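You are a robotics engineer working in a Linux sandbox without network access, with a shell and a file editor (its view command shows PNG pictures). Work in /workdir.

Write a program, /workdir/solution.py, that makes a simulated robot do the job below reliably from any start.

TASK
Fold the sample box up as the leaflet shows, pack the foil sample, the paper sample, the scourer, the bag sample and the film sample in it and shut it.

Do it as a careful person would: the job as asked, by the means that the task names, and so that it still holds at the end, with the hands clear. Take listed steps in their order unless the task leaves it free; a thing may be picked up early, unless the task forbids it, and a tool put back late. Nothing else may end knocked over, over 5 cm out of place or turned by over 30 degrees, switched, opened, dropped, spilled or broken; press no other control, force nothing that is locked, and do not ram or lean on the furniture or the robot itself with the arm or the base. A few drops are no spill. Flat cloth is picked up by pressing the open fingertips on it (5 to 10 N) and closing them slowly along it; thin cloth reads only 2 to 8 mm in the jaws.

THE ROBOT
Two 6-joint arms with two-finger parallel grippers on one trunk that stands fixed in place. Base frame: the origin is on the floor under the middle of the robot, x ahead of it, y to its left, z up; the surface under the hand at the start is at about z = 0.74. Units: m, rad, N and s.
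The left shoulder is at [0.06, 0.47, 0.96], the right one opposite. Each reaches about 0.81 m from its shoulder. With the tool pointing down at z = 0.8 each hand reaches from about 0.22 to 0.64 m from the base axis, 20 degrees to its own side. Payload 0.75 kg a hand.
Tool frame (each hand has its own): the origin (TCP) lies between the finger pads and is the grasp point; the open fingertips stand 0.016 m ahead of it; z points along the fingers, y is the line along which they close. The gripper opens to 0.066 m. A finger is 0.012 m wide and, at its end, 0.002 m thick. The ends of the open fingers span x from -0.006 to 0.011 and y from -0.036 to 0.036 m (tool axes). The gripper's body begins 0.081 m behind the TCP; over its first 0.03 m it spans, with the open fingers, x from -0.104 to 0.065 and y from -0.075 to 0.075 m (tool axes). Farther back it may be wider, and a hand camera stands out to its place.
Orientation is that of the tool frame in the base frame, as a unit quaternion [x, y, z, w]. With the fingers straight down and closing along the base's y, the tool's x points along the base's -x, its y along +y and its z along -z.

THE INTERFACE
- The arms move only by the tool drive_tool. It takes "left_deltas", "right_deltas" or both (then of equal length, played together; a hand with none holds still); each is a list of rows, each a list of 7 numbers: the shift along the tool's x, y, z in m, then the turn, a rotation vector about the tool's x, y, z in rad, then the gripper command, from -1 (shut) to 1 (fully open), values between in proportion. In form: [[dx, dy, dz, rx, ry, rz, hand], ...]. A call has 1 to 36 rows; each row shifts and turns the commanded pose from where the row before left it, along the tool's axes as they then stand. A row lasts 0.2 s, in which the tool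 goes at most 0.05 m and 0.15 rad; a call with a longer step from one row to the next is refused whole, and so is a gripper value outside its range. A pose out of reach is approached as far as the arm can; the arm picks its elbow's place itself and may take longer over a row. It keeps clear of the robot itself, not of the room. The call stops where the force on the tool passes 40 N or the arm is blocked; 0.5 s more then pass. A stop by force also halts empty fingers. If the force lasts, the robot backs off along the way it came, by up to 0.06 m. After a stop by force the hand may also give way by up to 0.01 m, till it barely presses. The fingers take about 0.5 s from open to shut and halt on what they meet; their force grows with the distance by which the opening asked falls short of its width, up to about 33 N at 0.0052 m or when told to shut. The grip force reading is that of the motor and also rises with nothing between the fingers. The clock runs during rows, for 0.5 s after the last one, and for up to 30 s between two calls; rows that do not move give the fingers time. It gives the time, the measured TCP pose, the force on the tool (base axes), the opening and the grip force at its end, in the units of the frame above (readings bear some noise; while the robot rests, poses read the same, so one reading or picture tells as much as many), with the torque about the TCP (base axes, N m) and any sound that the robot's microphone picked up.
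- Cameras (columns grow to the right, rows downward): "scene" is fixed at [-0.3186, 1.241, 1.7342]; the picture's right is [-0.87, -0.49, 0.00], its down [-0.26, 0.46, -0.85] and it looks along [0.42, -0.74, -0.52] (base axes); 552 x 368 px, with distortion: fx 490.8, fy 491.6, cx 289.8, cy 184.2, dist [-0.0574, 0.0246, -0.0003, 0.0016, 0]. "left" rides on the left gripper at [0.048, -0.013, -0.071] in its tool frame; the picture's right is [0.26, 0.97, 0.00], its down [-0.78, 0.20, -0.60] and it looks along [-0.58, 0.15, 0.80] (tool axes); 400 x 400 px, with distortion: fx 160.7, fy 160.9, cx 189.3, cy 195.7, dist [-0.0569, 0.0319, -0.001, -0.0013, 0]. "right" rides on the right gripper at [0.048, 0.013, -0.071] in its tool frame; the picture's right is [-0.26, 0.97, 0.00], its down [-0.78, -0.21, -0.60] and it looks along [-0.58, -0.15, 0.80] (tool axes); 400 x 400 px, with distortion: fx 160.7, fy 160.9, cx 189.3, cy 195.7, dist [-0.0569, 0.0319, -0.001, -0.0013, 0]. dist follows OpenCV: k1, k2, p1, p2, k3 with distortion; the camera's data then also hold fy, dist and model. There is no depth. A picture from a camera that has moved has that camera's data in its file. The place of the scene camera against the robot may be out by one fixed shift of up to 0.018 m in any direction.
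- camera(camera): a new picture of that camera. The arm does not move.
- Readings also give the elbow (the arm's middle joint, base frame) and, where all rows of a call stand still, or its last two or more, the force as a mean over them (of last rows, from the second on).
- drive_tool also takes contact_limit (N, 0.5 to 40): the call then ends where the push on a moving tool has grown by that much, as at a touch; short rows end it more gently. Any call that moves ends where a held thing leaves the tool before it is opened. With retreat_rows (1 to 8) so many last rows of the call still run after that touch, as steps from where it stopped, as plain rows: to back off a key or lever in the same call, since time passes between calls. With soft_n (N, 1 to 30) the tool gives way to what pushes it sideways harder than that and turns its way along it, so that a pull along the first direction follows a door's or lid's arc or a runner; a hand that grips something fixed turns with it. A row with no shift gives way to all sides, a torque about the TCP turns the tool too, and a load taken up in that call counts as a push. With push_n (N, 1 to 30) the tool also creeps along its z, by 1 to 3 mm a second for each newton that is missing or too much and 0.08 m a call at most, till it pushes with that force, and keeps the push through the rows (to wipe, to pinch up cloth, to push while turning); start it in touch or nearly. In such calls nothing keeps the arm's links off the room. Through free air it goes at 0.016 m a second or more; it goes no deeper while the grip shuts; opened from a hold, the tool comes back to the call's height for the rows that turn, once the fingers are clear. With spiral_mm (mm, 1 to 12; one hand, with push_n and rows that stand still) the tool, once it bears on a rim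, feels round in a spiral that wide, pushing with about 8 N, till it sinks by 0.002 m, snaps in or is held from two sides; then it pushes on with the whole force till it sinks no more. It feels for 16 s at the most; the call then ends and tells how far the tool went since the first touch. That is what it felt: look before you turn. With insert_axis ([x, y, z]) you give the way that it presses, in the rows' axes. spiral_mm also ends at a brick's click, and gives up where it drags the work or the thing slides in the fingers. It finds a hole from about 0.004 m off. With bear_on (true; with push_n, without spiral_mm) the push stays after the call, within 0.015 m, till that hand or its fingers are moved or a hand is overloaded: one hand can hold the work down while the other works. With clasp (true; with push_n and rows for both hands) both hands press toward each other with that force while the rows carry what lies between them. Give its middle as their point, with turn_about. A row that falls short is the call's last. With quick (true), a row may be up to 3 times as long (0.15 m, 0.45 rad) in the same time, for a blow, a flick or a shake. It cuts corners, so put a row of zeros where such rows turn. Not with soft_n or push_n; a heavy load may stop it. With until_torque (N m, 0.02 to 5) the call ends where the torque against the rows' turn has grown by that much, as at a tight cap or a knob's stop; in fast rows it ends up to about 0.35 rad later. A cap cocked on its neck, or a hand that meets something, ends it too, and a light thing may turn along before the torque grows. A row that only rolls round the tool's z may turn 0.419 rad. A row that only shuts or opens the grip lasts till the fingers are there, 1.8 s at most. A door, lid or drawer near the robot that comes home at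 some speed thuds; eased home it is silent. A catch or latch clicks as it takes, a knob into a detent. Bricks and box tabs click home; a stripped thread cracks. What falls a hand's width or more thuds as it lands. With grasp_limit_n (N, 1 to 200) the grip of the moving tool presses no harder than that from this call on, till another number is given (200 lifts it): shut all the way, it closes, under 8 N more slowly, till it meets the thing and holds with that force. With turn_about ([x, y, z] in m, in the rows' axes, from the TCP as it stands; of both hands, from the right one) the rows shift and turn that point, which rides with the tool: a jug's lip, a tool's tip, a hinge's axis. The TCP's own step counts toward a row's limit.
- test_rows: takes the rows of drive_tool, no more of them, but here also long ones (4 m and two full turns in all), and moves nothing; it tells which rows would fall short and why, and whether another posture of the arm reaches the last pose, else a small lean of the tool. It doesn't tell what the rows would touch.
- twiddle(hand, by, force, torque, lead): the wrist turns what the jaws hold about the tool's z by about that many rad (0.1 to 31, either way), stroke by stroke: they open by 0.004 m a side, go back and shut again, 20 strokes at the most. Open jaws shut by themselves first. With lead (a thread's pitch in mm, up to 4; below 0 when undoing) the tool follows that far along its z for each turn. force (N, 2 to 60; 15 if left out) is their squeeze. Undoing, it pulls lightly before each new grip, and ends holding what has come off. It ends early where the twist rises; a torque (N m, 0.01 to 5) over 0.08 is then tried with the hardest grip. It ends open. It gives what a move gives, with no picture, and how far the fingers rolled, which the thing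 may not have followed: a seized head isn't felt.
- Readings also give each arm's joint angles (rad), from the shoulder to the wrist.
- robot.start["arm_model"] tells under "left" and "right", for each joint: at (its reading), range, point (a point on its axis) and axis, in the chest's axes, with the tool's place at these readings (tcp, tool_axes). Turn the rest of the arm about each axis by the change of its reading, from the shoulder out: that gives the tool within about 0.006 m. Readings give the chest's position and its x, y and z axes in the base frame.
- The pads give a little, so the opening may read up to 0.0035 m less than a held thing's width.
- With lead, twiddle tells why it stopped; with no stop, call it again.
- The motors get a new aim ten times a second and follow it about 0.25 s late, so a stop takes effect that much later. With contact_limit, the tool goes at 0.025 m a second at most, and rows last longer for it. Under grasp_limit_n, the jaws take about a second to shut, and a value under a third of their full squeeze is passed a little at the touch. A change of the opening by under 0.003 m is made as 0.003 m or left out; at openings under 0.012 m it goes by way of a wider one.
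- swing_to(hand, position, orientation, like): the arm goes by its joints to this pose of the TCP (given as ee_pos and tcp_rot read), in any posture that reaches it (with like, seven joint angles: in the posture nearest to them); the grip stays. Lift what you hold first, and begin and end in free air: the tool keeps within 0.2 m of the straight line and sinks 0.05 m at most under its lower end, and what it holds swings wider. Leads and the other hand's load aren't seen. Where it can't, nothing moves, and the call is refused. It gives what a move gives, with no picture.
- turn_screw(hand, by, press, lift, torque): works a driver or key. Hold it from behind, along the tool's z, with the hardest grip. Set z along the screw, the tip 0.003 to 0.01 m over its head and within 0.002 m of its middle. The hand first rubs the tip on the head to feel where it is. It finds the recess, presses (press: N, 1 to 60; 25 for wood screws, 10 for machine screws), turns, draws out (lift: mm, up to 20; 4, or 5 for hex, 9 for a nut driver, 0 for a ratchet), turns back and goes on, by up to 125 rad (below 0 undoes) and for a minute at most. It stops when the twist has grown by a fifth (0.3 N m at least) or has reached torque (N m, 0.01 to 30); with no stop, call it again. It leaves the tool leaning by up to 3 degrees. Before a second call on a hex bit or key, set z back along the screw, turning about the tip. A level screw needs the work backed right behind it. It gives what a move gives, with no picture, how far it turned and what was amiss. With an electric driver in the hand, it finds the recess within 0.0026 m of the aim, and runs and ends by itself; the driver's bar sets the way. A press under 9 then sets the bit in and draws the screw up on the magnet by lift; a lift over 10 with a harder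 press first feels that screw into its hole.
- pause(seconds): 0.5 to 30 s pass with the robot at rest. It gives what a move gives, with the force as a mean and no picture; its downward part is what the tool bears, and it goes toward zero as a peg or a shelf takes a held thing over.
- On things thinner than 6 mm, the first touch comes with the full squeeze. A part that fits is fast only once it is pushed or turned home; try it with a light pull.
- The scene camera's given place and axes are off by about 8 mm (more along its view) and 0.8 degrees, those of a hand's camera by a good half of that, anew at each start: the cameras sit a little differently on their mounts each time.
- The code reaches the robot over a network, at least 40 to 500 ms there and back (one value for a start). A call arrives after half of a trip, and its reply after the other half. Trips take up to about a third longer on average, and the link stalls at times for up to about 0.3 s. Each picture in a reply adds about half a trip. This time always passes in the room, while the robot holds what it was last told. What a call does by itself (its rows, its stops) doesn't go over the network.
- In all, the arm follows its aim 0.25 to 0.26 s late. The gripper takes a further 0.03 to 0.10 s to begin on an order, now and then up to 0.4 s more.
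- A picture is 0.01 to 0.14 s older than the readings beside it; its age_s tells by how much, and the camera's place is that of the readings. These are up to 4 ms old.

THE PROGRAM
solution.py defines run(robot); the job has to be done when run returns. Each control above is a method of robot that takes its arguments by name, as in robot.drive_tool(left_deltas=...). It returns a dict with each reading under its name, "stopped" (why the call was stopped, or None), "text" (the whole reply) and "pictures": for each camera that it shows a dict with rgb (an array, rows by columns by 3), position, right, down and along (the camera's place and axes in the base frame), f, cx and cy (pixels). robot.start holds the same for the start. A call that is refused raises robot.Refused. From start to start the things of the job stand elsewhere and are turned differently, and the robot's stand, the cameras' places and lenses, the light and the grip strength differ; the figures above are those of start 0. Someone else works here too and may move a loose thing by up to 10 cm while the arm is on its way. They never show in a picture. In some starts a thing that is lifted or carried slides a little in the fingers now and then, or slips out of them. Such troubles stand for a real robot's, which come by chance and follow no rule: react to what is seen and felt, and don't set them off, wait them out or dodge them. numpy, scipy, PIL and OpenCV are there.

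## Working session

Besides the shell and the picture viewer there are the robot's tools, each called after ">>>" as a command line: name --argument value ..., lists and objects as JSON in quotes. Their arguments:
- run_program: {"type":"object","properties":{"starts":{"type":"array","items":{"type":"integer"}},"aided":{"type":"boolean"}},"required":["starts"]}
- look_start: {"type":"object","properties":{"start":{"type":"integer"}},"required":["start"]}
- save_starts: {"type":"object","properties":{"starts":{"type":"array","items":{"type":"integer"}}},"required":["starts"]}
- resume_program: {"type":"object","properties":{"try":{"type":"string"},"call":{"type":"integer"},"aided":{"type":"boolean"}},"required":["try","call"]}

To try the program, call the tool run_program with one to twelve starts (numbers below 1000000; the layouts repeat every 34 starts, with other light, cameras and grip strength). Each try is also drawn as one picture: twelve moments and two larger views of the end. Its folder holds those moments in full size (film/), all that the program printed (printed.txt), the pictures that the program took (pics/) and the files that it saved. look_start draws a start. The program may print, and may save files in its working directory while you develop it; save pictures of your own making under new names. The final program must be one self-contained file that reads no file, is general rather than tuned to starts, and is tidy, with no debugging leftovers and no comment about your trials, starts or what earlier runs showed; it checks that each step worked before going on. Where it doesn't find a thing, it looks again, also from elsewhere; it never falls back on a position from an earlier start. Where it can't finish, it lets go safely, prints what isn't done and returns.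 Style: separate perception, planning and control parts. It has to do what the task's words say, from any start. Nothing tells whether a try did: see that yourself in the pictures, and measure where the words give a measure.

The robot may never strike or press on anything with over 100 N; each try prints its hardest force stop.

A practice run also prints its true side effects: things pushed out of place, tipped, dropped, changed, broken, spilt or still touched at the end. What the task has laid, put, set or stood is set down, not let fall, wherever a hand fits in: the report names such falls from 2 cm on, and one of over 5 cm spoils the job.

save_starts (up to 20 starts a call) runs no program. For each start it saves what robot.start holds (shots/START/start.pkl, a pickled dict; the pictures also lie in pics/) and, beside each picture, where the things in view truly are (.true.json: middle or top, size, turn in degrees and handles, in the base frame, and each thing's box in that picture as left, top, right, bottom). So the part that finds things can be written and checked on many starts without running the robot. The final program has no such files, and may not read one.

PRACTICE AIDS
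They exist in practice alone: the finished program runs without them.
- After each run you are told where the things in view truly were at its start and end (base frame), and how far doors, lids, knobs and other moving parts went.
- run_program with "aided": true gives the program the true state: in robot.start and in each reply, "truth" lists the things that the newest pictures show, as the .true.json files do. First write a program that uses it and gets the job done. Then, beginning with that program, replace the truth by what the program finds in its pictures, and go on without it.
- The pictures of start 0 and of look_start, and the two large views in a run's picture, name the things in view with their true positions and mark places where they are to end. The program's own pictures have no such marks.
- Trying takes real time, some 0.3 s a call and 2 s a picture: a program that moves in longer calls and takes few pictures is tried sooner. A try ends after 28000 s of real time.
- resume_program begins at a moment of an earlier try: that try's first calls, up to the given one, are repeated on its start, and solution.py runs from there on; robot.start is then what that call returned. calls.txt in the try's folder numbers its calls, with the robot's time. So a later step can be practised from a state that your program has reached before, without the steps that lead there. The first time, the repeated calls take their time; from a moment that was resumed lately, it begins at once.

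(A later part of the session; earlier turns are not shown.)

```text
truly, parts that move: sample box right side turns from 90 (shut) to 0 (open) degrees: 0 at the start, 0 to 0 on the way, 0 at the end; sample box right front ear turns from 90 (shut) to 0 (open) degrees: -0 at the start, -0 to -0 on the way, -0 at the end; sample box right lid wing turns from 90 (shut) to 0 (open) degrees: 0 at the start, 0 to 0 on the way, 0 at the end; sample box lid turns from 90 (shut) to 0 (open) degrees: 0 at the start, 0 to 0 on the way, 0 at the end; sample box front wall turns from 90 (shut) to 0 (open) degrees: -0 at the start, -0 to -0 on the way, -0 at the end; sample box wall top turns from 90 (shut) to 0 (open) degrees: -0 at the start, -0 to -0 on the way, -0 at the end; sample box lid flap turns from 90 (shut) to 0 (open) degrees: 0 at the start, 0 to 0 on the way, 0 at the end; sample box inner wall turns from 90 (shut) to 0 (open) degrees: -0 at the start, -0 to -0 on the way, -0 at the end
Could not clear a space to work in: it did not take.
Not done: clear a space to work in; place the blank for its far side; fold up the far side; fold in the far ears; place the blank for its near side; fold up the near side; fold in the near ears; raise the front wall; roll the inner wall over and latch it; place the box for its lid; crease the lid's wings and flap; raise the back wall; place the box for packing; pack the foil sample; pack the paper sample; pack the scourer; pack the bag sample; pack the film sample; shut the lid
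```

```bash
cd /workdir; cat src/f_job.py
```

```text
# ======================================================================================================
# The job
# ======================================================================================================

# The box is worked on at three places, each within reach of both hands: near the robot for its far side,
# further out for the other creases, and in between for packing.
FAR_STATION, MAIN_STATION, PACK_STATION = np.array([(335, 25, -1), (420, 30, -3), (390, 30, 0)], float)
PLACED, STRAYED = (10, 14, 4), (15, 20, 6.5)      # how near to its station it is put, and how far it may stray
PARKED = {"left": frame(aim(-30, 10), (360, 330, 980)), "right": frame(aim(30, 10), (360, -330, 980))}

# Tool poses (x, y, height, azimuth, lean, spin) over the flat blank that differ enough to show each joint's error.
CALIBRATION_POSES = {
    "left": [(370, 80, 270, 0, 0, 0), (300, -60, 200, -90, 30, 180), (360, 230, 300, -60, 60, -165),
             (460, 220, 140, -90, 45, -150), (310, 110, 170, -135, 60, -165), (310, 60, 200, -150, 60, -15),
             (390, 160, 110, -120, 60, 0), (320, 220, 110, -75, 30, 30), (440, 30, 170, 0, 60, 135),
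             (460, 70, 110, -15, 45, 180)],
    "right": [(370, -80, 270, 0, 0, 0), (340, -90, 300, 150, 60, 180), (410, -250, 140, 90, 60, -135),
              (340, -250, 140, 45, 15, 90), (300, 10, 140, 90, 45, 90), (380, -230, 110, 90, 60, 105),
              (320, -10, 110, 120, 60, 15), (450, -150, 170, 150, 15, -15), (400, -60, 170, -30, 45, 165),
              (460, -190, 300, 0, 45, -105)]}

# Views for finding samples (x, y, azimuth, lean): first the usual ones, then those for when one is missing.
SURVEYS = {"left": ([(450, 240, 90, 5), (450, 400, 90, 15)],
                    [(580, 310, 45, 25), (330, 310, 90, 10), (420, 90, -45, 15)]),
           "right": ([(450, -310, -90, 5), (450, -450, -90, 15), (450, -590, -90, 35)],
                     [(580, -420, -60, 25), (330, -420, -90, 15), (420, -170, 45, 10), (400, -40, 45, 20)])}
SURVEY_AREAS = {"left": (220, 790, -60, 520), "right": (220, 790, -700, 120)}

# Views of the box, one from over the part of interest and one from across the box: the share of that part's x
# and the distance along y from it at which the view is aimed, and the tool's distance, azimuth, lean and spin.
BOX_VIEWS = {"left": [(0.4, 30, 255, -40, 18, 35), (-0.35, 20, 235, -90, 30, 0)],
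             "right": [(0.4, -30, 255, 40, 18, -35), (-0.35, -20, 235, 90, 30, 0)]}

SidePlan = namedtuple("SidePlan", "station flip lift_at lift_to sweep_at sweep_to lean front_hold back_hold")
SIDE_PLANS = {"far": SidePlan(FAR_STATION, 1, 62, 39, 55, 156, -20,
                              Hold((-32, -47), 90, 27, 0, 24, 50), Hold((-30, 45), -90, 33, 0, 14, 50)),
              "near": SidePlan(MAIN_STATION, -1, -55, 36, -50, 163, 10,
                               Hold((12, -55), 70, 30, 180, 25, 4), Hold((24, 25), -65, 32, -90, 16, 4))}
FRONT_HOLD = Hold((0, -55), 90, 28, 180, 20, 4)
LID_HOLD = Hold((10, -120), -85, 46, 0, 24, 2)
EAR_GRIPS = {"far front ear": (1, -12), "far back ear": (-1, 12), "near front ear": (-1, 10), "near back ear": (1, -5)}
FLOOR_HOLD = Hold((0, -10), -90, 28, 180, 20, 2)
LIFTED = 10.5               # a panel raised by this angle has room for a finger under its edge


class Job:
    """The steps of the job, each repeated until a look shows that it has worked."""

    def __init__(self, robot):
        self.link = Link(robot)
        self.arms = self.link.arms
        self.left, self.right = self.arms.values()
        self.roles = dict.fromkeys(HANDS, "working")      # or "parked", or the Hold that it keeps
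        self.table_hues = dict.fromkeys(HANDS)
        self.surveys = {}
        self.box = Box((400, 10, 0))
        self.station = None                               # where the box is to be worked on
        self.lying = {}                                   # places of the samples on the table
        self.packed = {}                                  # poses, in the box frame, of those in the box
        self.latched = False

    def steps(self):
        yield "find the blank and calibrate the arms", self.calibrate_arms
        yield "find the samples", self.find_samples
        yield "clear a space to work in", self.clear_space
        for end in ENDS:
            yield f"place the blank for its {end} side", lambda end=end: self.place_box(SIDE_PLANS[end].station)
            yield f"fold up the {end} side", lambda end=end: self.fold_side(end)
            yield f"fold in the {end} ears", lambda end=end: self.fold_ears(end)
        yield "raise the front wall", self.raise_front_wall
        yield "roll the inner wall over and latch it", self.latch_inner_wall
        yield "place the box for its lid", lambda: self.place_box(MAIN_STATION)
        yield "crease the lid's wings and flap", self.fold_wings_and_flap
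        yield "raise the back wall", self.raise_back_wall
        yield "place the box for packing", lambda: self.place_box(PACK_STATION)
        for kind in KINDS:
            yield f"pack the {kind.name}", lambda kind=kind: self.pack(kind)
        yield "shut the lid", self.shut

    def until(self, done, action, tries=4, loose=None):
        """Repeats an action until it has had its effect. After a mishap the hands back off and look afresh."""
        reason, shaken = "it did not take", False
        for attempt in range(tries + 1):
            try:
                if shaken:
                    self.back_off()
                    if loose is not None:
                        self.overview(loose)
                    shaken = False
                if done():
                    return
                if attempt < tries:
                    action()
            except Trouble as trouble:
                reason, shaken = str(trouble), True
                print("Backing off:", reason)
        raise Trouble(reason)

    # ---- who does what

    def other(self, arm):
        return self.right if arm is self.left else self.left

    def free(self, arm):
        """Ends an arm's hold, if it has one, so that it can work."""
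        if isinstance(self.roles[arm.hand], Hold):
            arm.rise(100)
        self.roles[arm.hand] = "working"
        return arm

    def park(self, arm):
        if self.roles[arm.hand] != "parked":
            self.free(arm).swing(PARKED[arm.hand])
            self.roles[arm.hand] = "parked"

    def alone(self, arm):
        """An arm, with the other one out of its way."""
        self.park(self.other(arm))
        return self.free(arm)

    def helped(self, arm, hold):
        """An arm, with the other one holding the box down for it."""
        helper = self.other(arm)
        if self.roles[helper.hand] != hold:
            self.park(arm)
            hold_down(self.free(helper), self.box, hold)
            self.roles[helper.hand] = hold
        return self.free(arm)

    def back_off(self):
        """Lets go of the card and takes both hands up and away."""
        for arm in self.arms.values():
            if self.roles[arm.hand] != "parked":
                self.roles[arm.hand], arm.carrying = "working", None
                arm.restart()
                arm.stay(gap=min(OPEN, arm.gap + 14), wait=2)
                arm.rise(max(5.0, TABLE + 150 - arm.goal[2, 3]))
        for arm in self.arms.values():
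            self.park(arm)

    # ---- looking

    def view(self, arm):
        return arm.photograph(self.table_hues[arm.hand])[0]

    def box_views(self, arm, panels):
        """Views of the box that favour these panels."""
        middles = [apply(inverse(self.box.pose) @ pose, [*PANELS[name].outline.mean(0), 0])
                   for name, pose in zip(PANELS, self.box.frames()) if name in panels]
        x, y, _ = np.mean(middles or [(0, -60 * arm.sign, 0)], 0)
        views, higher = [], max(0.0, Box.shape.placed(self.box.frames())[:, 2].max() - TABLE - 150)
        for share, offset, height, *orientation in BOX_VIEWS[arm.hand]:
            pose = self.box.pose @ view_pose((share * x, 0.7 * y + offset, 0), aim(*orientation), height + higher)
            arm.swing(drawn_in(arm, pose, 570))
            views.append(self.view(arm))
        return views

    def update_box(self, views, loose):
        box = track_box(views, self.box, loose)
        if box_agreement(views, box) < 0.93:
            searched = track_box(views, search_box(views, self.box, 120, 30), loose)
            box = max(box, searched, key=lambda box: box_agreement(views, box))
            if box_agreement(views, box) < 0.7:
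                raise Trouble("the box does not look as it should")
        ears = [name for name in loose if name.endswith(" ear") and box.angles[name] > -15 and loose[name][1] > 90]
        self.box = box.changed(angles={ear: angle_by_contrast(views, box, ear, -15, 110) for ear in ears})

    def look(self, arm, loose=None, expected=None):
        """Measures the box's place, and the creases in `loose` within their ranges."""
        self.box = self.box.changed(angles=expected)
        self.update_box(self.box_views(arm, loose or {}), loose or {})

    def overview(self, loose):
        views = [view for arm in self.arms.values() for view in self.box_views(self.alone(arm), loose)]
        self.update_box(views, loose)

    def calibrate_arms(self):
        """Finds each arm's errors from views of the flat blank. If that is moved meanwhile, the views are retaken."""
        for _ in range(3):
            shots, misfits = [], []
            for hand, poses in CALIBRATION_POSES.items():
                arm, found = self.alone(self.arms[hand]), False
                for x, y, height, *orientation in poses:
                    try:
                        arm.swing(frame(aim(*orientation), (x, y, TABLE + height)))
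                    except Trouble:
                        continue
                    if arm.gap < OPEN - 3:
                        arm.stay(gap=OPEN, wait=2)
                    view, q = arm.photograph(self.table_hues[hand])
                    guess = self.box if found else search_box([view], self.box, 130, 42)
                    edges = match_blank(view, guess)
                    if edges is not None:
                        self.table_hues[hand], found = view.table_hue, True
                        shots.append((arm, q, view, edges))
                        self.box, misfits = calibrate(shots, guess)
            good = [shot for shot, misfit in zip(shots, misfits) if misfit < 1]
            if all(sum(shot[0] is arm for shot in good) >= 7 for arm in self.arms.values()):
                self.box, _ = calibrate(good, self.box)
                return
            for arm in self.arms.values():
                arm.errors = np.zeros(18)
        raise Trouble("the views of the blank do not agree")

    def survey(self, arm, spots):
        views = []
        for x, y, *orientation in spots:
            arm.swing(view_pose((x, y, TABLE), aim(*orientation), 270))
            views.append(self.view(arm))
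        return views

    def find(self, views, kind, area, least=1.3):
        """A sample's place within an area, where it may also lie on or in the box; None if the views don't show it."""
        clues = [Clues(view, kind, self.box, self.packed) for view in views]
        place = find_sample(clues, area, least)
        base = 0 if place is None else self.resting(kind, place)[2, 3] - kind.pose(place)[2, 3]
        return find_sample(clues, around(place, 70), least, base) if base else place

    def seek(self, kinds):
        """Looks over one side of the table for these samples, from more places if one is missing."""
        arm, views = self.alone(self.arms[kinds[0].hand]), []
        for spots in SURVEYS[arm.hand]:
            views += self.survey(arm, spots)
            if arm is self.right:
                arm.barriers = [LEAFLET, wall_obstacle(find_wall(views))]
            found = {kind: self.find(views, kind, SURVEY_AREAS[arm.hand]) for kind in kinds}
            if all(place is not None for place in found.values()):
                self.surveys[arm.hand] = views
                self.lying.update(found)
                return
        raise Trouble("cannot find the " + " or the ".join(kind.name for kind in kinds if found[kind] is None))

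    def find_samples(self):
        for hand in reversed(HANDS):
            kinds = [kind for kind in KINDS if kind.hand == hand]
            self.until(lambda: kinds[0] in self.lying, lambda: self.seek(kinds), 2)

    def spot(self, arm, kind):
        """Looks for a sample from where the hand is. Tells how far it lies from where it was thought to."""
        views, known = [self.view(arm)], self.lying[kind]
        place = self.find(views, kind, around(known, 120))
        if place is None:           # in shade it stands out less, which will do where it is expected
            place = self.find(views, kind, around(known, 25), 1.05)
        if place is None:
            self.seek([kind])
            return np.inf
        place[2] = known[2] + wrap(place[2] - known[2], 180)
        self.lying[kind] = place
        return np.linalg.norm(place - known)

    # ---- carrying samples

    def packed_obstacles(self):
        return [sample_obstacle(kind, self.box.pose @ pose) for kind, pose in self.packed.items()]

    def sample_obstacles(self, without):
        lying = [sample_obstacle(kind, kind.pose(place)) for kind, place in self.lying.items() if kind is not without]
        return lying + self.packed_obstacles()

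    def resting(self, kind, place):
        return resting_pose(kind, place, box_obstacles(self.box) + self.packed_obstacles())

    def plan(self, kind, places, rough):
        arm, source = self.arms[kind.hand], self.resting(kind, self.lying[kind])
        obstacles = FURNITURE + arm.barriers + box_obstacles(self.box) + self.sample_obstacles(kind)
        return plan_carry(arm, kind, source, [self.resting(kind, place) for place in places], obstacles, rough)

    def carry(self, kind, plan, height, aside=(0, 0)):
        """Takes a sample to the plan's target. Tells whether it did; if the sample has moved, it doesn't."""
        arm = self.alone(self.arms[kind.hand])

        def take():
            return self.resting(kind, self.lying[kind]) @ plan.grip.take

        arm.opening = opening_for(kind)
        arm.glide(lookout(arm, take()))
        if self.spot(arm, kind) > 18:
            return False
        for _ in range(3):
            arm.move(above(arm, take(), 42))
            off = self.spot(arm, kind)
            if off > 18:
                return False
            if off < 4:
                break
        try:
            pick_up(arm, kind, take())
            set_down(arm, plan.target @ plan.grip.held, height, aside)
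        finally:
            if arm.carrying:        # the way was barred: it goes back to where it lay
                arm.restart()
                set_down(arm, take(), height)
        self.lying[kind] = np.r_[plan.target[:2, 3], bearing(plan.target[:2, 0])]
        return True

    def set_aside(self, kind, barred):
        """Moves a sample to a free place within easy reach."""
        arm = self.arms[kind.hand]
        places = parking_places(arm, kind, self.lying[kind], self.sample_obstacles(kind), barred,
                                lambda points: shows_bare_table(self.surveys[kind.hand], points))
        plan = self.plan(kind, places, True)
        if plan is None:
            raise Trouble(f"there is no way to take the {kind.name}")
        if self.carry(kind, plan, 70):
            self.spot(arm, kind)

    def clear_space(self):
        barred = keep_out([self.box.place, FAR_STATION, MAIN_STATION])
        for kind in reversed(KINDS):
            self.until(lambda: clearances(footprint(kind, self.lying[kind]), barred).min() > 0,
                       lambda: self.set_aside(kind, barred), 5)

    def pack(self, kind):
        def settle(pose):
            self.packed[kind] = inverse(self.box.pose) @ pose
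            del self.lying[kind]

        def action():
            arm, source = self.alone(self.arms[kind.hand]), self.resting(kind, self.lying[kind])
            slot = apply(self.box.pose, (*kind.slot, 0))[:2]
            plan = self.plan(kind, [np.r_[slot, self.box.place[2] + turn] for turn in (90, -90)], False)
            if lies_inside(kind, source, self.box) and (plan is None or distance(source, plan.target) < 12):
                settle(source)
            elif plan is None:
                self.set_aside(kind, keep_out([self.box.place] * 2))
            elif self.carry(kind, plan, 118 if arm is self.left else 168, 10 * self.box.pose[:2, 1]):
                if Clues(self.view(arm), kind, self.box, self.packed).show(plan.target):
                    settle(plan.target)
                else:
                    self.seek([kind])

        self.until(lambda: kind in self.packed, action, 8, {"back wall": (0, 44)})

    # ---- folding

    def drag_box(self):
        def easy_spot(arm, ys):
            def cost(spot):
                poses = [fingertip_at(base, (*spot, CARD), DOWN) for base in (self.box.pose, on_table(*self.station))]
                awkward = max(max(arm.stretch(pose) - 535, abs(pose[0, 3] - 385) - 95, 0) for pose in poses)
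                return awkward + (abs(spot[0]) - 2 * abs(spot[1])) / 20

            return min(itertools.product(range(-60, 61, 20), ys), key=cost)

        flat_to = 165 if front_slope(self.box) < 8 else 105 if self.box.angles["front wall"] < 5 else 0
        rows = {self.left: range(min(30, flat_to), flat_to + 1, 15), self.right: range(-270, -179, 15)}
        drag(self.box, self.station, {self.free(arm): easy_spot(arm, ys) for arm, ys in rows.items()})

    def box_within(self, tolerance):
        return (np.abs(self.box.place - self.station) < tolerance).all()

    def place_box(self, station, loose=None):
        def action():
            if self.latched:
                shift_box(self.alone(self.left), self.box, station)
            else:
                self.drag_box()
            self.box = self.box.changed(station)
            self.look(self.alone(self.left))

        self.station = station
        self.look(self.alone(self.left))
        self.until(lambda: self.box_within(PLACED), action, 6, loose or {})

    def work(self, done, action, loose, tries=4):
        """Repeats a move on the box until it has had its effect, putting the box back first whenever it has strayed."""
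        def placed_action():
            nonlocal tolerance
            if not self.box_within(tolerance):
                self.place_box(self.station, loose)
                self.overview(loose)
            tolerance = PLACED      # after a mishap, the next try starts from the exact place
            action()
            tolerance = STRAYED

        tolerance = STRAYED
        self.until(done, placed_action, tries, loose)

    def raise_edge(self, arm, name, along, flip, top, inset=None):
        """Lifts a flat panel's edge far enough for a finger to get under it, squeezing harder if it slips."""
        def action():
            squeeze, aside = next(variants)
            lift(self.alone(arm), self.box, name, along + aside, flip, top, squeeze, inset)
            self.look(arm, loose, {name: 15})

        loose, variants = {name: (0, 44)}, iter([(9, 0), (12, 0), (14, -10), (16, 10), (11, -5), (18, 5)])
        self.work(lambda: self.box.angles[name] > LIFTED, action, loose, 6)

    def fold_side(self, end):
        """A side must not end up leaning inward, where a wing would land on it; so a second sweep is a shorter one."""
        def action():
            top = plan.sweep_to if self.box.angles[side] < 70 else 148
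            arm = self.helped(self.left, plan.front_hold)
            overfold(arm, self.right, self.box, side, plan.sweep_at, plan.flip, top, plan.lean)
            self.look(arm, loose, {side: 86, **dict.fromkeys(ears, -25)})

        plan, side, ears = SIDE_PLANS[end], f"{end} side", [f"{end} front ear", f"{end} back ear"]
        loose = {side: (0, 110), **dict.fromkeys(ears, (-60, 20))}
        self.raise_edge(self.left, side, plan.lift_at, plan.flip, plan.lift_to)
        self.work(lambda: self.box.angles[side] > 78, action, loose)

    def fold_ears(self, end):
        plan = SIDE_PLANS[end]
        for arm, ear, hold in ((self.left, f"{end} front ear", plan.front_hold),
                               (self.right, f"{end} back ear", plan.back_hold)):
            def action():
                if self.box.angles[ear] < 58:
                    twist_ear(self.helped(arm, hold), self.box, ear)
                    self.look(arm, loose, {ear: 76})
                else:
                    nip_ear(self.helped(arm, hold), self.box, ear, *EAR_GRIPS[ear])
                    self.look(arm, loose, {ear: 90})

            loose = {ear: (-60, 110), f"{end} side": (60, 110)}
            self.look(self.helped(arm, hold), {ear: (-60, 20)})
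            self.work(lambda: self.box.angles[ear] > 84, action, loose, 7)

    def raise_front_wall(self):
        def turn():
            turn_inner_wall(self.helped(self.left, FRONT_HOLD), self.box)
            self.look(self.left, {"inner wall": (0, 90)}, {"inner wall": 57})

        def hoist():
            hoist_front_wall(self.helped(self.left, FRONT_HOLD), self.box)
            self.look(self.left, loose, {"front wall": 20})

        loose = {"front wall": (0, 50), "inner wall": (0, 90)}
        self.raise_edge(self.left, "inner wall", 0, 1, 45, inset=5)
        self.work(lambda: front_slope(self.box) > 42, turn, loose)
        self.work(lambda: self.box.angles["front wall"] > 14, hoist, loose)

    def latch_inner_wall(self):
        def action():
            if not self.link.clicked:
                roll_front_wall(self.helped(self.left, FRONT_HOLD), self.box)
                self.box = self.box.changed(angles=sprung_back)
                latch_front_wall(self.left, self.free(self.right), self.box)
            if self.link.clicked:
                self.look(self.alone(self.left), {"front wall": (40, 94)}, square)
                self.latched = self.link.clicked = self.box.angles["front wall"] > 78
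            if not self.latched:
                self.look(self.alone(self.left), loose, sprung_back)

        sprung_back = {"front wall": 54, "wall top": 36, "inner wall": 72}
        square = dict.fromkeys(["front wall", "wall top", "inner wall", "far side", "near side",
                                "far front ear", "near front ear"], 90)
        loose, self.link.clicked = {"front wall": (10, 90), "inner wall": (50, 110)}, False
        self.work(lambda: self.latched, action, loose, 6)
        self.box = self.box.changed(angles=square)

    def fold_wings_and_flap(self):
        def fold(name, least, move):
            def action():
                move(self.helped(self.right, LID_HOLD))
                self.look(self.right, loose, {name: least + 9})

            loose = {name: (0, 120)}
            self.work(lambda: self.box.angles[name] > least, action, loose)

        for name, along in (("near wing", 245), ("far wing", -245), ("flap", 0)):
            self.raise_edge(self.right, name, along, -1, 33)
        fold("near wing", 83, lambda arm: overfold(arm, self.left, self.box, "near wing", 225, -1, 175))
        fold("far wing", 83, lambda arm: overfold(arm, self.left, self.box, "far wing", -225, 1, 175))
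        fold("flap", 45, lambda arm: crease_flap(arm, self.box))

    def raise_back_wall(self):
        def action():
            hoist_back_wall(self.helped(self.right, FLOOR_HOLD), self.box)
            self.look(self.right, {"back wall": (0, 44)}, {"back wall": 18})

        self.work(lambda: self.box.angles["back wall"] > 14, action, {"back wall": (0, 60)})

    def shut(self):
        def action():
            self.park(self.right)
            box, self.box = self.box, self.box.changed(angles=sprung_open)
            shut_lid(self.free(self.left), self.free(self.right), box)
            self.look(self.alone(self.right), loose, tucked_in)

        sprung_open = {"back wall": 40, "lid": 35}
        tucked_in = {"back wall": 89, "lid": 91, "flap": 88, "far wing": 90, "near wing": 90}
        loose = {"lid": (0, 94), "back wall": (10, 94), "flap": (44, 92)}
        self.look(self.alone(self.right))
        self.work(lambda: self.box.angles["back wall"] + self.box.angles["lid"] > 175, action, loose, 3)
        self.park(self.right)


def run(robot):
    job = Job(robot)
    steps = list(job.steps())
    for number, (name, step) in enumerate(steps):
        try:
            step()
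        except Trouble as trouble:
            print(f"Could not {name}: {trouble}.")
            print("Not done:", "; ".join(name for name, _ in steps[number:]))
            with contextlib.suppress(Trouble):
                job.back_off()
            return
    print("The box is folded, packed and shut.")
```

View /workdir/runs/108_start324/film.png

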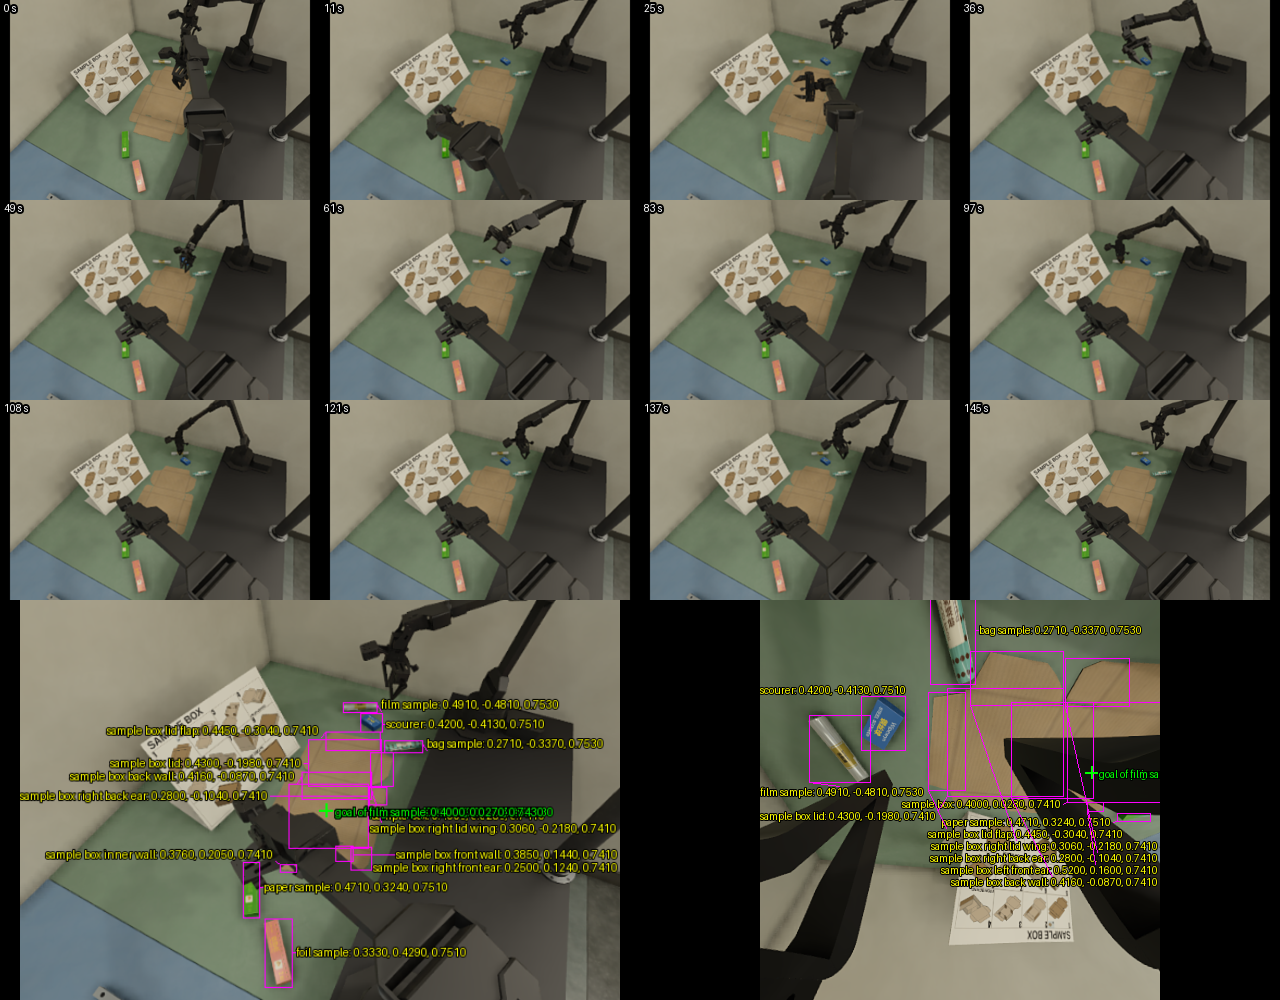

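View /workdir/runs/108_start309/film.png

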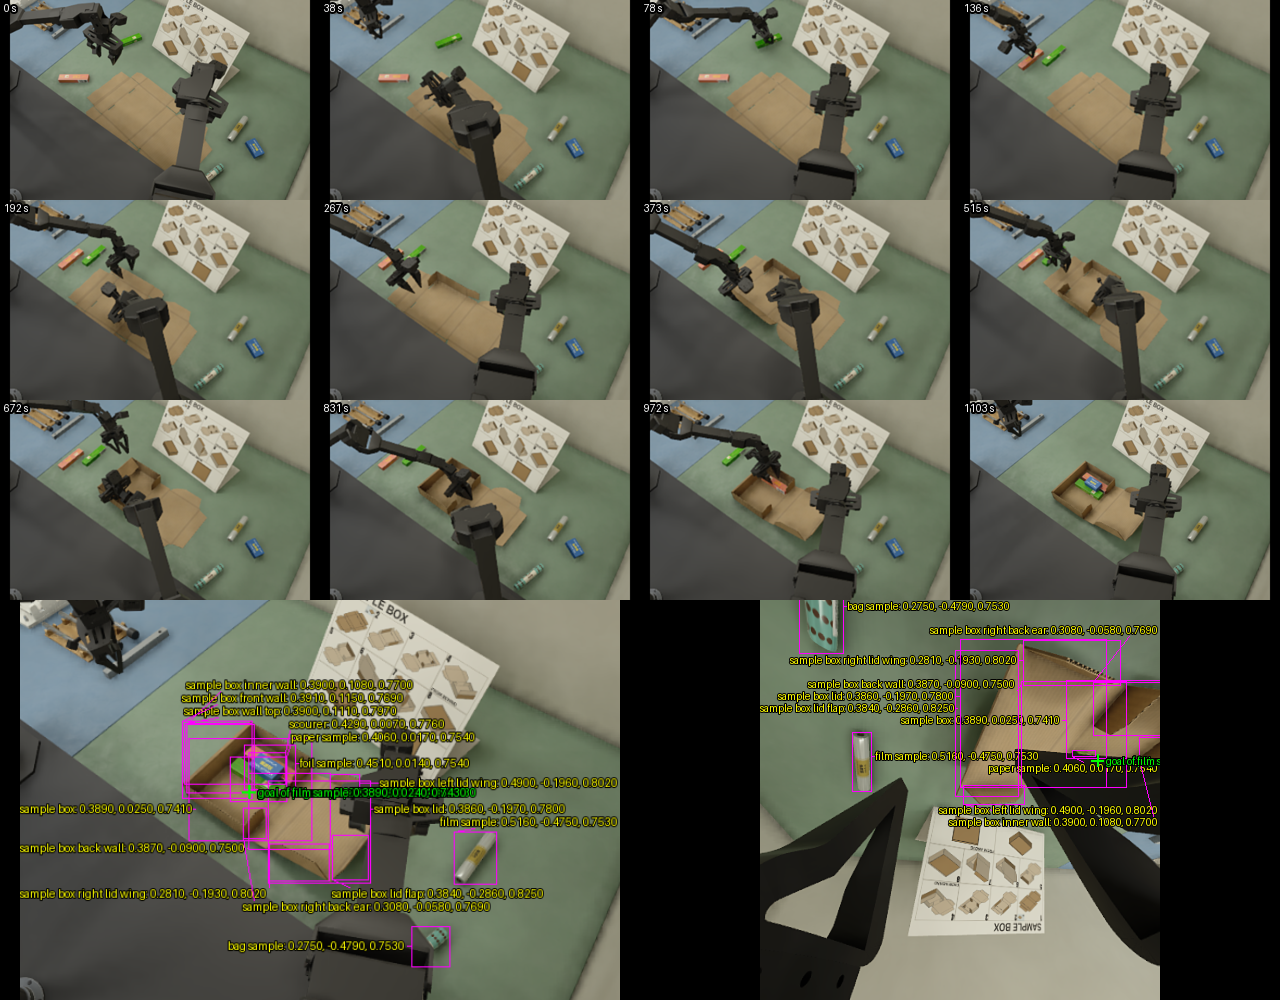

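```bash
cd /workdir; sed -n '/^Kind/,/^LEAFLET/p' src/b_models.py | head -70; sed -n '/^class Clues/,/^def find_wall/p' src/c_perception.py; sed -n '1,75p' src/c_perception.py
```

```text
class Clues:
    """Where a view shows something foreign, and where one kind's colour, apart from the box and what it holds."""

    def __init__(self, view, kind, box, packed):
        self.view, self.kind = view, kind
        known = view.covers(box.shape, box.frames()) & (view.card > 0.5)
        self.colour = view.coloured(kind) * ~known
        for other, pose in packed.items():
            known |= view.covers(other.shape, (box.pose @ pose)[None]) & (self.colour == 0)
        self.foreign = np.where(known, 0, view.other)

    def show(self, pose):
        """Whether the sample is seen at this pose."""
        seen = self.view.covers(self.kind.shape, pose[None]) & np.isfinite(self.foreign)
        return self.colour[seen].sum() > 0.4 * self.kind.share * seen.sum()

    def search(self, area, base):
        """The best place for the sample within an area (x0, x1, y0, y1), and its score from 0 to 2."""
        kind, cell, rim = self.kind, 4, 100
        xs, ys = np.arange(area[0] - rim, area[1] + rim, cell), np.arange(area[2] - rim, area[3] + rim, cell)
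        grid = np.stack(np.meshgrid(xs, ys, TABLE + base + 0.6 * kind.height, indexing="ij"), -1)[:, :, 0]
        pixels = self.view.project(grid)
        foreign, colour = (np.nan_to_num(sample_at(image, pixels)) for image in (self.foreign, self.colour))
        offsets, inside = np.moveaxis(np.mgrid[-96:97:cell, -96:97:cell], 0, -1), np.s_[rim // cell:-rim // cell]
        best = (-1.0, None)
        for yaw in range(0, 180, 6):
            beyond = (np.abs(offsets @ rot("z", yaw)[:2, :2]) - kind.size[:2] / 2).max(2)
            body, ring = (mask / mask.sum() for mask in (beyond < 0, (beyond > 6) & (beyond < 20)))
            score = cv2.filter2D(foreign, -1, body - ring) + np.minimum(cv2.filter2D(colour, -1, body) / kind.share, 1)
            i, j = np.unravel_index(score[inside, inside].argmax(), score[inside, inside].shape)
            if score[inside, inside][i, j] > best[0]:
                best = (float(score[inside, inside][i, j]), np.array([xs[inside][i], ys[inside][j], yaw], float))
        return best

    def refine(self, place, base):
        """Fits the sample's place to its outline."""
        def frames(place):
            return self.kind.pose(place, base)[None]

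        shape, prior = self.kind.shape, place
        for reach in (12, 8, 5, 4):
            edges = find_edges(self.foreign, self.view.outline(shape, frames(place)), reach)
            if len(edges.chosen) >= 8:
                place = robust_fit(lambda v: self.view.misfit(shape, frames(v), edges), place, prior,
                                   [8, 8, 6], reach / 4)
        return place


def around(place, span):
    return place[[0, 0, 1, 1]] + [-span, span, -span, span]


def find_sample(clues, area, least, base=0.0):
    """The place (x, y, yaw) of a sample within an area, from the view that scores best; None if none gets `least`."""
    (score, place), best = max(((one.search(area, base), one) for one in clues), key=lambda hit: hit[0][0])
    return best.refine(place, base) if score > least else None


def shows_bare_table(views, points):
    """Whether each of these points is seen as bare table in one of the views."""
    return np.any([sample_at(view.bare, view.project(points)) > 0.5 for view in views], 0).all()


def find_wall(views):
# ======================================================================================================
# Perception
# ======================================================================================================

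CARD_HUE = np.array([0.27, -0.095])     # log(R/G) and log(B/G) of the card, less those of the table
FINE = 3                                # silhouettes are drawn this much finer than the picture

Edges = namedtuple("Edges", "chosen pixels normals")


def camera_of(picture):
    """Pose of a picture's camera as the robot gives it."""
    left, _, right = np.linalg.svd(np.array([picture["right"], picture["down"], picture["along"]], float).T)
    return frame(left @ right, np.array(picture["position"]) * 1000)


def sample_at(image, pixels):
    """The image's values at these pixels; nan outside it."""
    return map_coordinates(image, [pixels[..., 1], pixels[..., 0]], order=1, cval=np.nan)


class View:
    """A picture, with its colours taken relative to the table's and the pose of its camera."""

    def __init__(self, picture, camera, table_hue=None):
        self.lens = {key: picture[key] for key in ("f", "fy", "cx", "cy", "dist")}
        self.camera = camera
        logs = np.log(cv2.GaussianBlur(picture["rgb"].astype(np.float32), (0, 0), 0.7) + 6)
        self.light, hue = logs.max(2), logs[..., ::2] - logs[..., 1:2]
        self.table_hue = self.find_table_hue(hue) if table_hue is None else table_hue
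        self.hue = hue - self.table_hue.astype(np.float32)
        red, blue = self.hue[..., 0], self.hue[..., 1]
        card_axes = np.array([CARD_HUE, CARD_HUE[::-1] * [-1, 1]]) / (CARD_HUE @ CARD_HUE)
        along, across = np.moveaxis(self.hue @ card_axes.T, -1, 0)
        lit = self.light > 3.9
        # Card in the shade is a deeper brown than card in the light, whereas the robot's dark parts are grey.
        known = (lit & (blue < np.maximum(0.12 - 0.7 * red, -0.02)) & (blue > np.minimum(-0.13 - 1.2 * red, -0.18))
                 & (red > -0.1) & (red < 0.38 - 0.3 * blue) & ((red < 0.12) | (self.light - 2 * blue > 4.55)))
        self.card = np.where(known, np.clip(red / 0.26, 0, 1), np.nan).astype(np.float32)
        self.shade = np.where(known, self.light, np.nan).astype(np.float32)
        strangeness = np.hypot(across, along - np.clip(along, 0, 1.2))
        self.other = np.where(lit, np.clip((strangeness - 0.15) / 0.3, 0, 1), np.nan).astype(np.float32)
        self.bare = np.where(lit, known & (red < 0.07), np.nan).astype(np.float32)

    def coloured(self, kind):
        """Where the picture has the colour that tells this kind of sample."""
        within = [((self.hue > bounds[::2]) & (self.hue < bounds[1::2])).all(2) for bounds in kind.hues]
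        return (np.any(within, 0) & (self.light > 3.9)).astype(np.float32)

    def find_table_hue(self, hue):
        """The hue that is common on the work area together with the card's."""
        grid = np.mgrid[220:600:5, -500:450:5].reshape(2, -1).T
        pixels = self.project(np.c_[grid, np.full(len(grid), TABLE)])
        hues = np.stack([sample_at(hue[..., k], pixels) for k in (0, 1)], 1)[sample_at(self.light, pixels) > 4.1]
        counts = cv2.GaussianBlur(np.histogram2d(*hues.T, 200, [[-1, 1]] * 2)[0], (0, 0), 2)
        pairs = counts * np.roll(counts, -np.round(CARD_HUE * 100).astype(int), (0, 1))
        table = (np.array(np.unravel_index(pairs.argmax(), pairs.shape)) + 0.5) / 100 - 1
        near = hues[np.linalg.norm(hues - table, axis=1) < 0.07]
        return np.median(near, 0) if len(near) else table

    def project(self, points, camera=None):
        """Pixels of base-frame points; points behind the camera fall far outside the picture."""
        local = apply(inverse(self.camera if camera is None else camera), points)
        flat = local[..., :2] / np.maximum(local[..., 2:], 1.0)
        flat *= 2.5 / np.maximum(np.linalg.norm(flat, axis=-1, keepdims=True), 2.5)
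        x, y = flat[..., 0], flat[..., 1]
        k1, k2, p1, p2, k3 = self.lens["dist"]
        r2 = x * x + y * y
        radial = 1 + r2 * (k1 + r2 * (k2 + r2 * k3))
        return np.stack([self.lens["f"] * (x * radial + 2 * p1 * x * y + p2 * (r2 + 2 * x * x)) + self.lens["cx"],
                         self.lens["fy"] * (y * radial + p1 * (r2 + 2 * y * y) + 2 * p2 * x * y) + self.lens["cy"]], -1)

    def draw(self, shape, pixels, fine=1):
        """The silhouette of a shape whose edge points lie at these pixels."""
        mask = np.zeros(np.array(self.light.shape) * fine, np.uint8)
```

```bash
cd /workdir; ls runs/108_start324 runs/108_start324/pics | head -80; tail -n 45 runs/108_start324/calls.txt | cut -c1-200; ls dev tmp | head -150
```

```text
runs/108_start324:
calls.txt
film
film.png
pics
printed.txt
solution.py

runs/108_start324/pics:
000_left.json
000_left.png
000_right.json
000_right.png
000_scene.json
000_scene.png
003_left.json
003_left.png
006_left.json
006_left.png
008_left.json
008_left.png
011_left.json
011_left.png
013_left.json
013_left.png
016_left.json
016_left.png
018_left.json
018_left.png
020_left.json
020_left.png
023_left.json
023_left.png
025_left.json
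025_left.png
029_right.json
029_right.png
032_right.json
032_right.png
034_right.json
034_right.png
037_right.json
037_right.png
039_right.json
039_right.png
042_right.json
042_right.png
044_right.json
044_right.png
047_right.json
047_right.png
049_right.json
049_right.png
052_right.json
052_right.png
055_right.json
055_right.png
057_right.json
057_right.png
059_right.json
059_right.png
063_left.json
063_left.png
065_left.json
065_left.png
069_right.json
069_right.png
072_right.json
072_right.png
091_right.json
091_right.png
093_right.json
093_right.png
096_right.json
096_right.png
098_right.json
098_right.png
100_right.json
100_right.png
103_right.json
50 77.6 s swing_to
51 77.8 s camera
52 79.2 s swing_to
53 79.5 s camera
54 83.3 s swing_to
55 86.4 s drive_tool
56 86.7 s camera
57 88.9 s drive_tool
58 89.2 s camera
59 90.6 s drive_tool
60 92.2 s drive_tool
61 93.6 s drive_tool
62 97.4 s drive_tool
63 98.7 s drive_tool
64 100.1 s drive_tool
65 102.5 s drive_tool
66 103.7 s drive_tool
67 104.8 s drive_tool
68 106.4 s drive_tool
69 108.0 s drive_tool
70 110.2 s drive_tool
71 111.8 s drive_tool
72 113.7 s drive_tool
73 114.0 s camera
74 118.4 s drive_tool
75 118.7 s camera
76 121.4 s drive_tool
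77 121.6 s camera
78 123.9 s drive_tool
79 124.1 s camera
80 127.2 s drive_tool
81 127.4 s camera
82 129.9 s drive_tool
83 130.2 s camera
84 132.4 s drive_tool
85 132.7 s camera
86 134.1 s drive_tool
87 134.4 s camera
88 137.4 s drive_tool
89 137.7 s camera
90 140.1 s drive_tool
91 140.4 s camera
92 142.4 s drive_tool
93 144.2 s drive_tool
94 145.4 s swing_to
dev:
base.py
bundle.py
bundle2.py
dry.py
dry2.py
e.py
fake.py
flat.py
fmax.py
h1.py
h2.py
hist.py
lastdefs.py
lib.py
lib0.py
lift.py
lk.py
mont.py
o.sh
pk.py
rect.py
retrack.py
roll.py
sheet.py
tmpl.py
tr.py

tmp:
a.png
cal5.pkl
cal8.pkl
col.py
d241.py
design.py
design2.py
dry
ears.py
geo.py
hs.py
hs2.py
hs3.py
hs4.py
hs5.py
hs6.py
hs7.py
ih.py
ih2.py
ih3.py
jump.py
kp.npy
kp.py
kp2.py
kp3.py
kp4.py
kp5.py
kp6.py
lay.py
left.png
m0.png
m1.png
m2.png
nip.py
o
o1
o2
off.py
pk.py
ps.py
pv.py
pv2.py
pv3.py
q.py
rch.py
right.png
rolls.py
rt.py
s80.py
scene.png
scores.pkl
scores.py
scores2.py
scores3.py
scores4.py
sides.py
slip.py
solution_100.py
solution_108.py
spots.pkl
src_090
src_093
src_094
src_095
src_096
src_099
src_100
src_108
t.py
t1.py
t2.py
t3.py
t4.py
t5.py
t6.py
tidy.py
top.py
v.png
zz_exp.py
```

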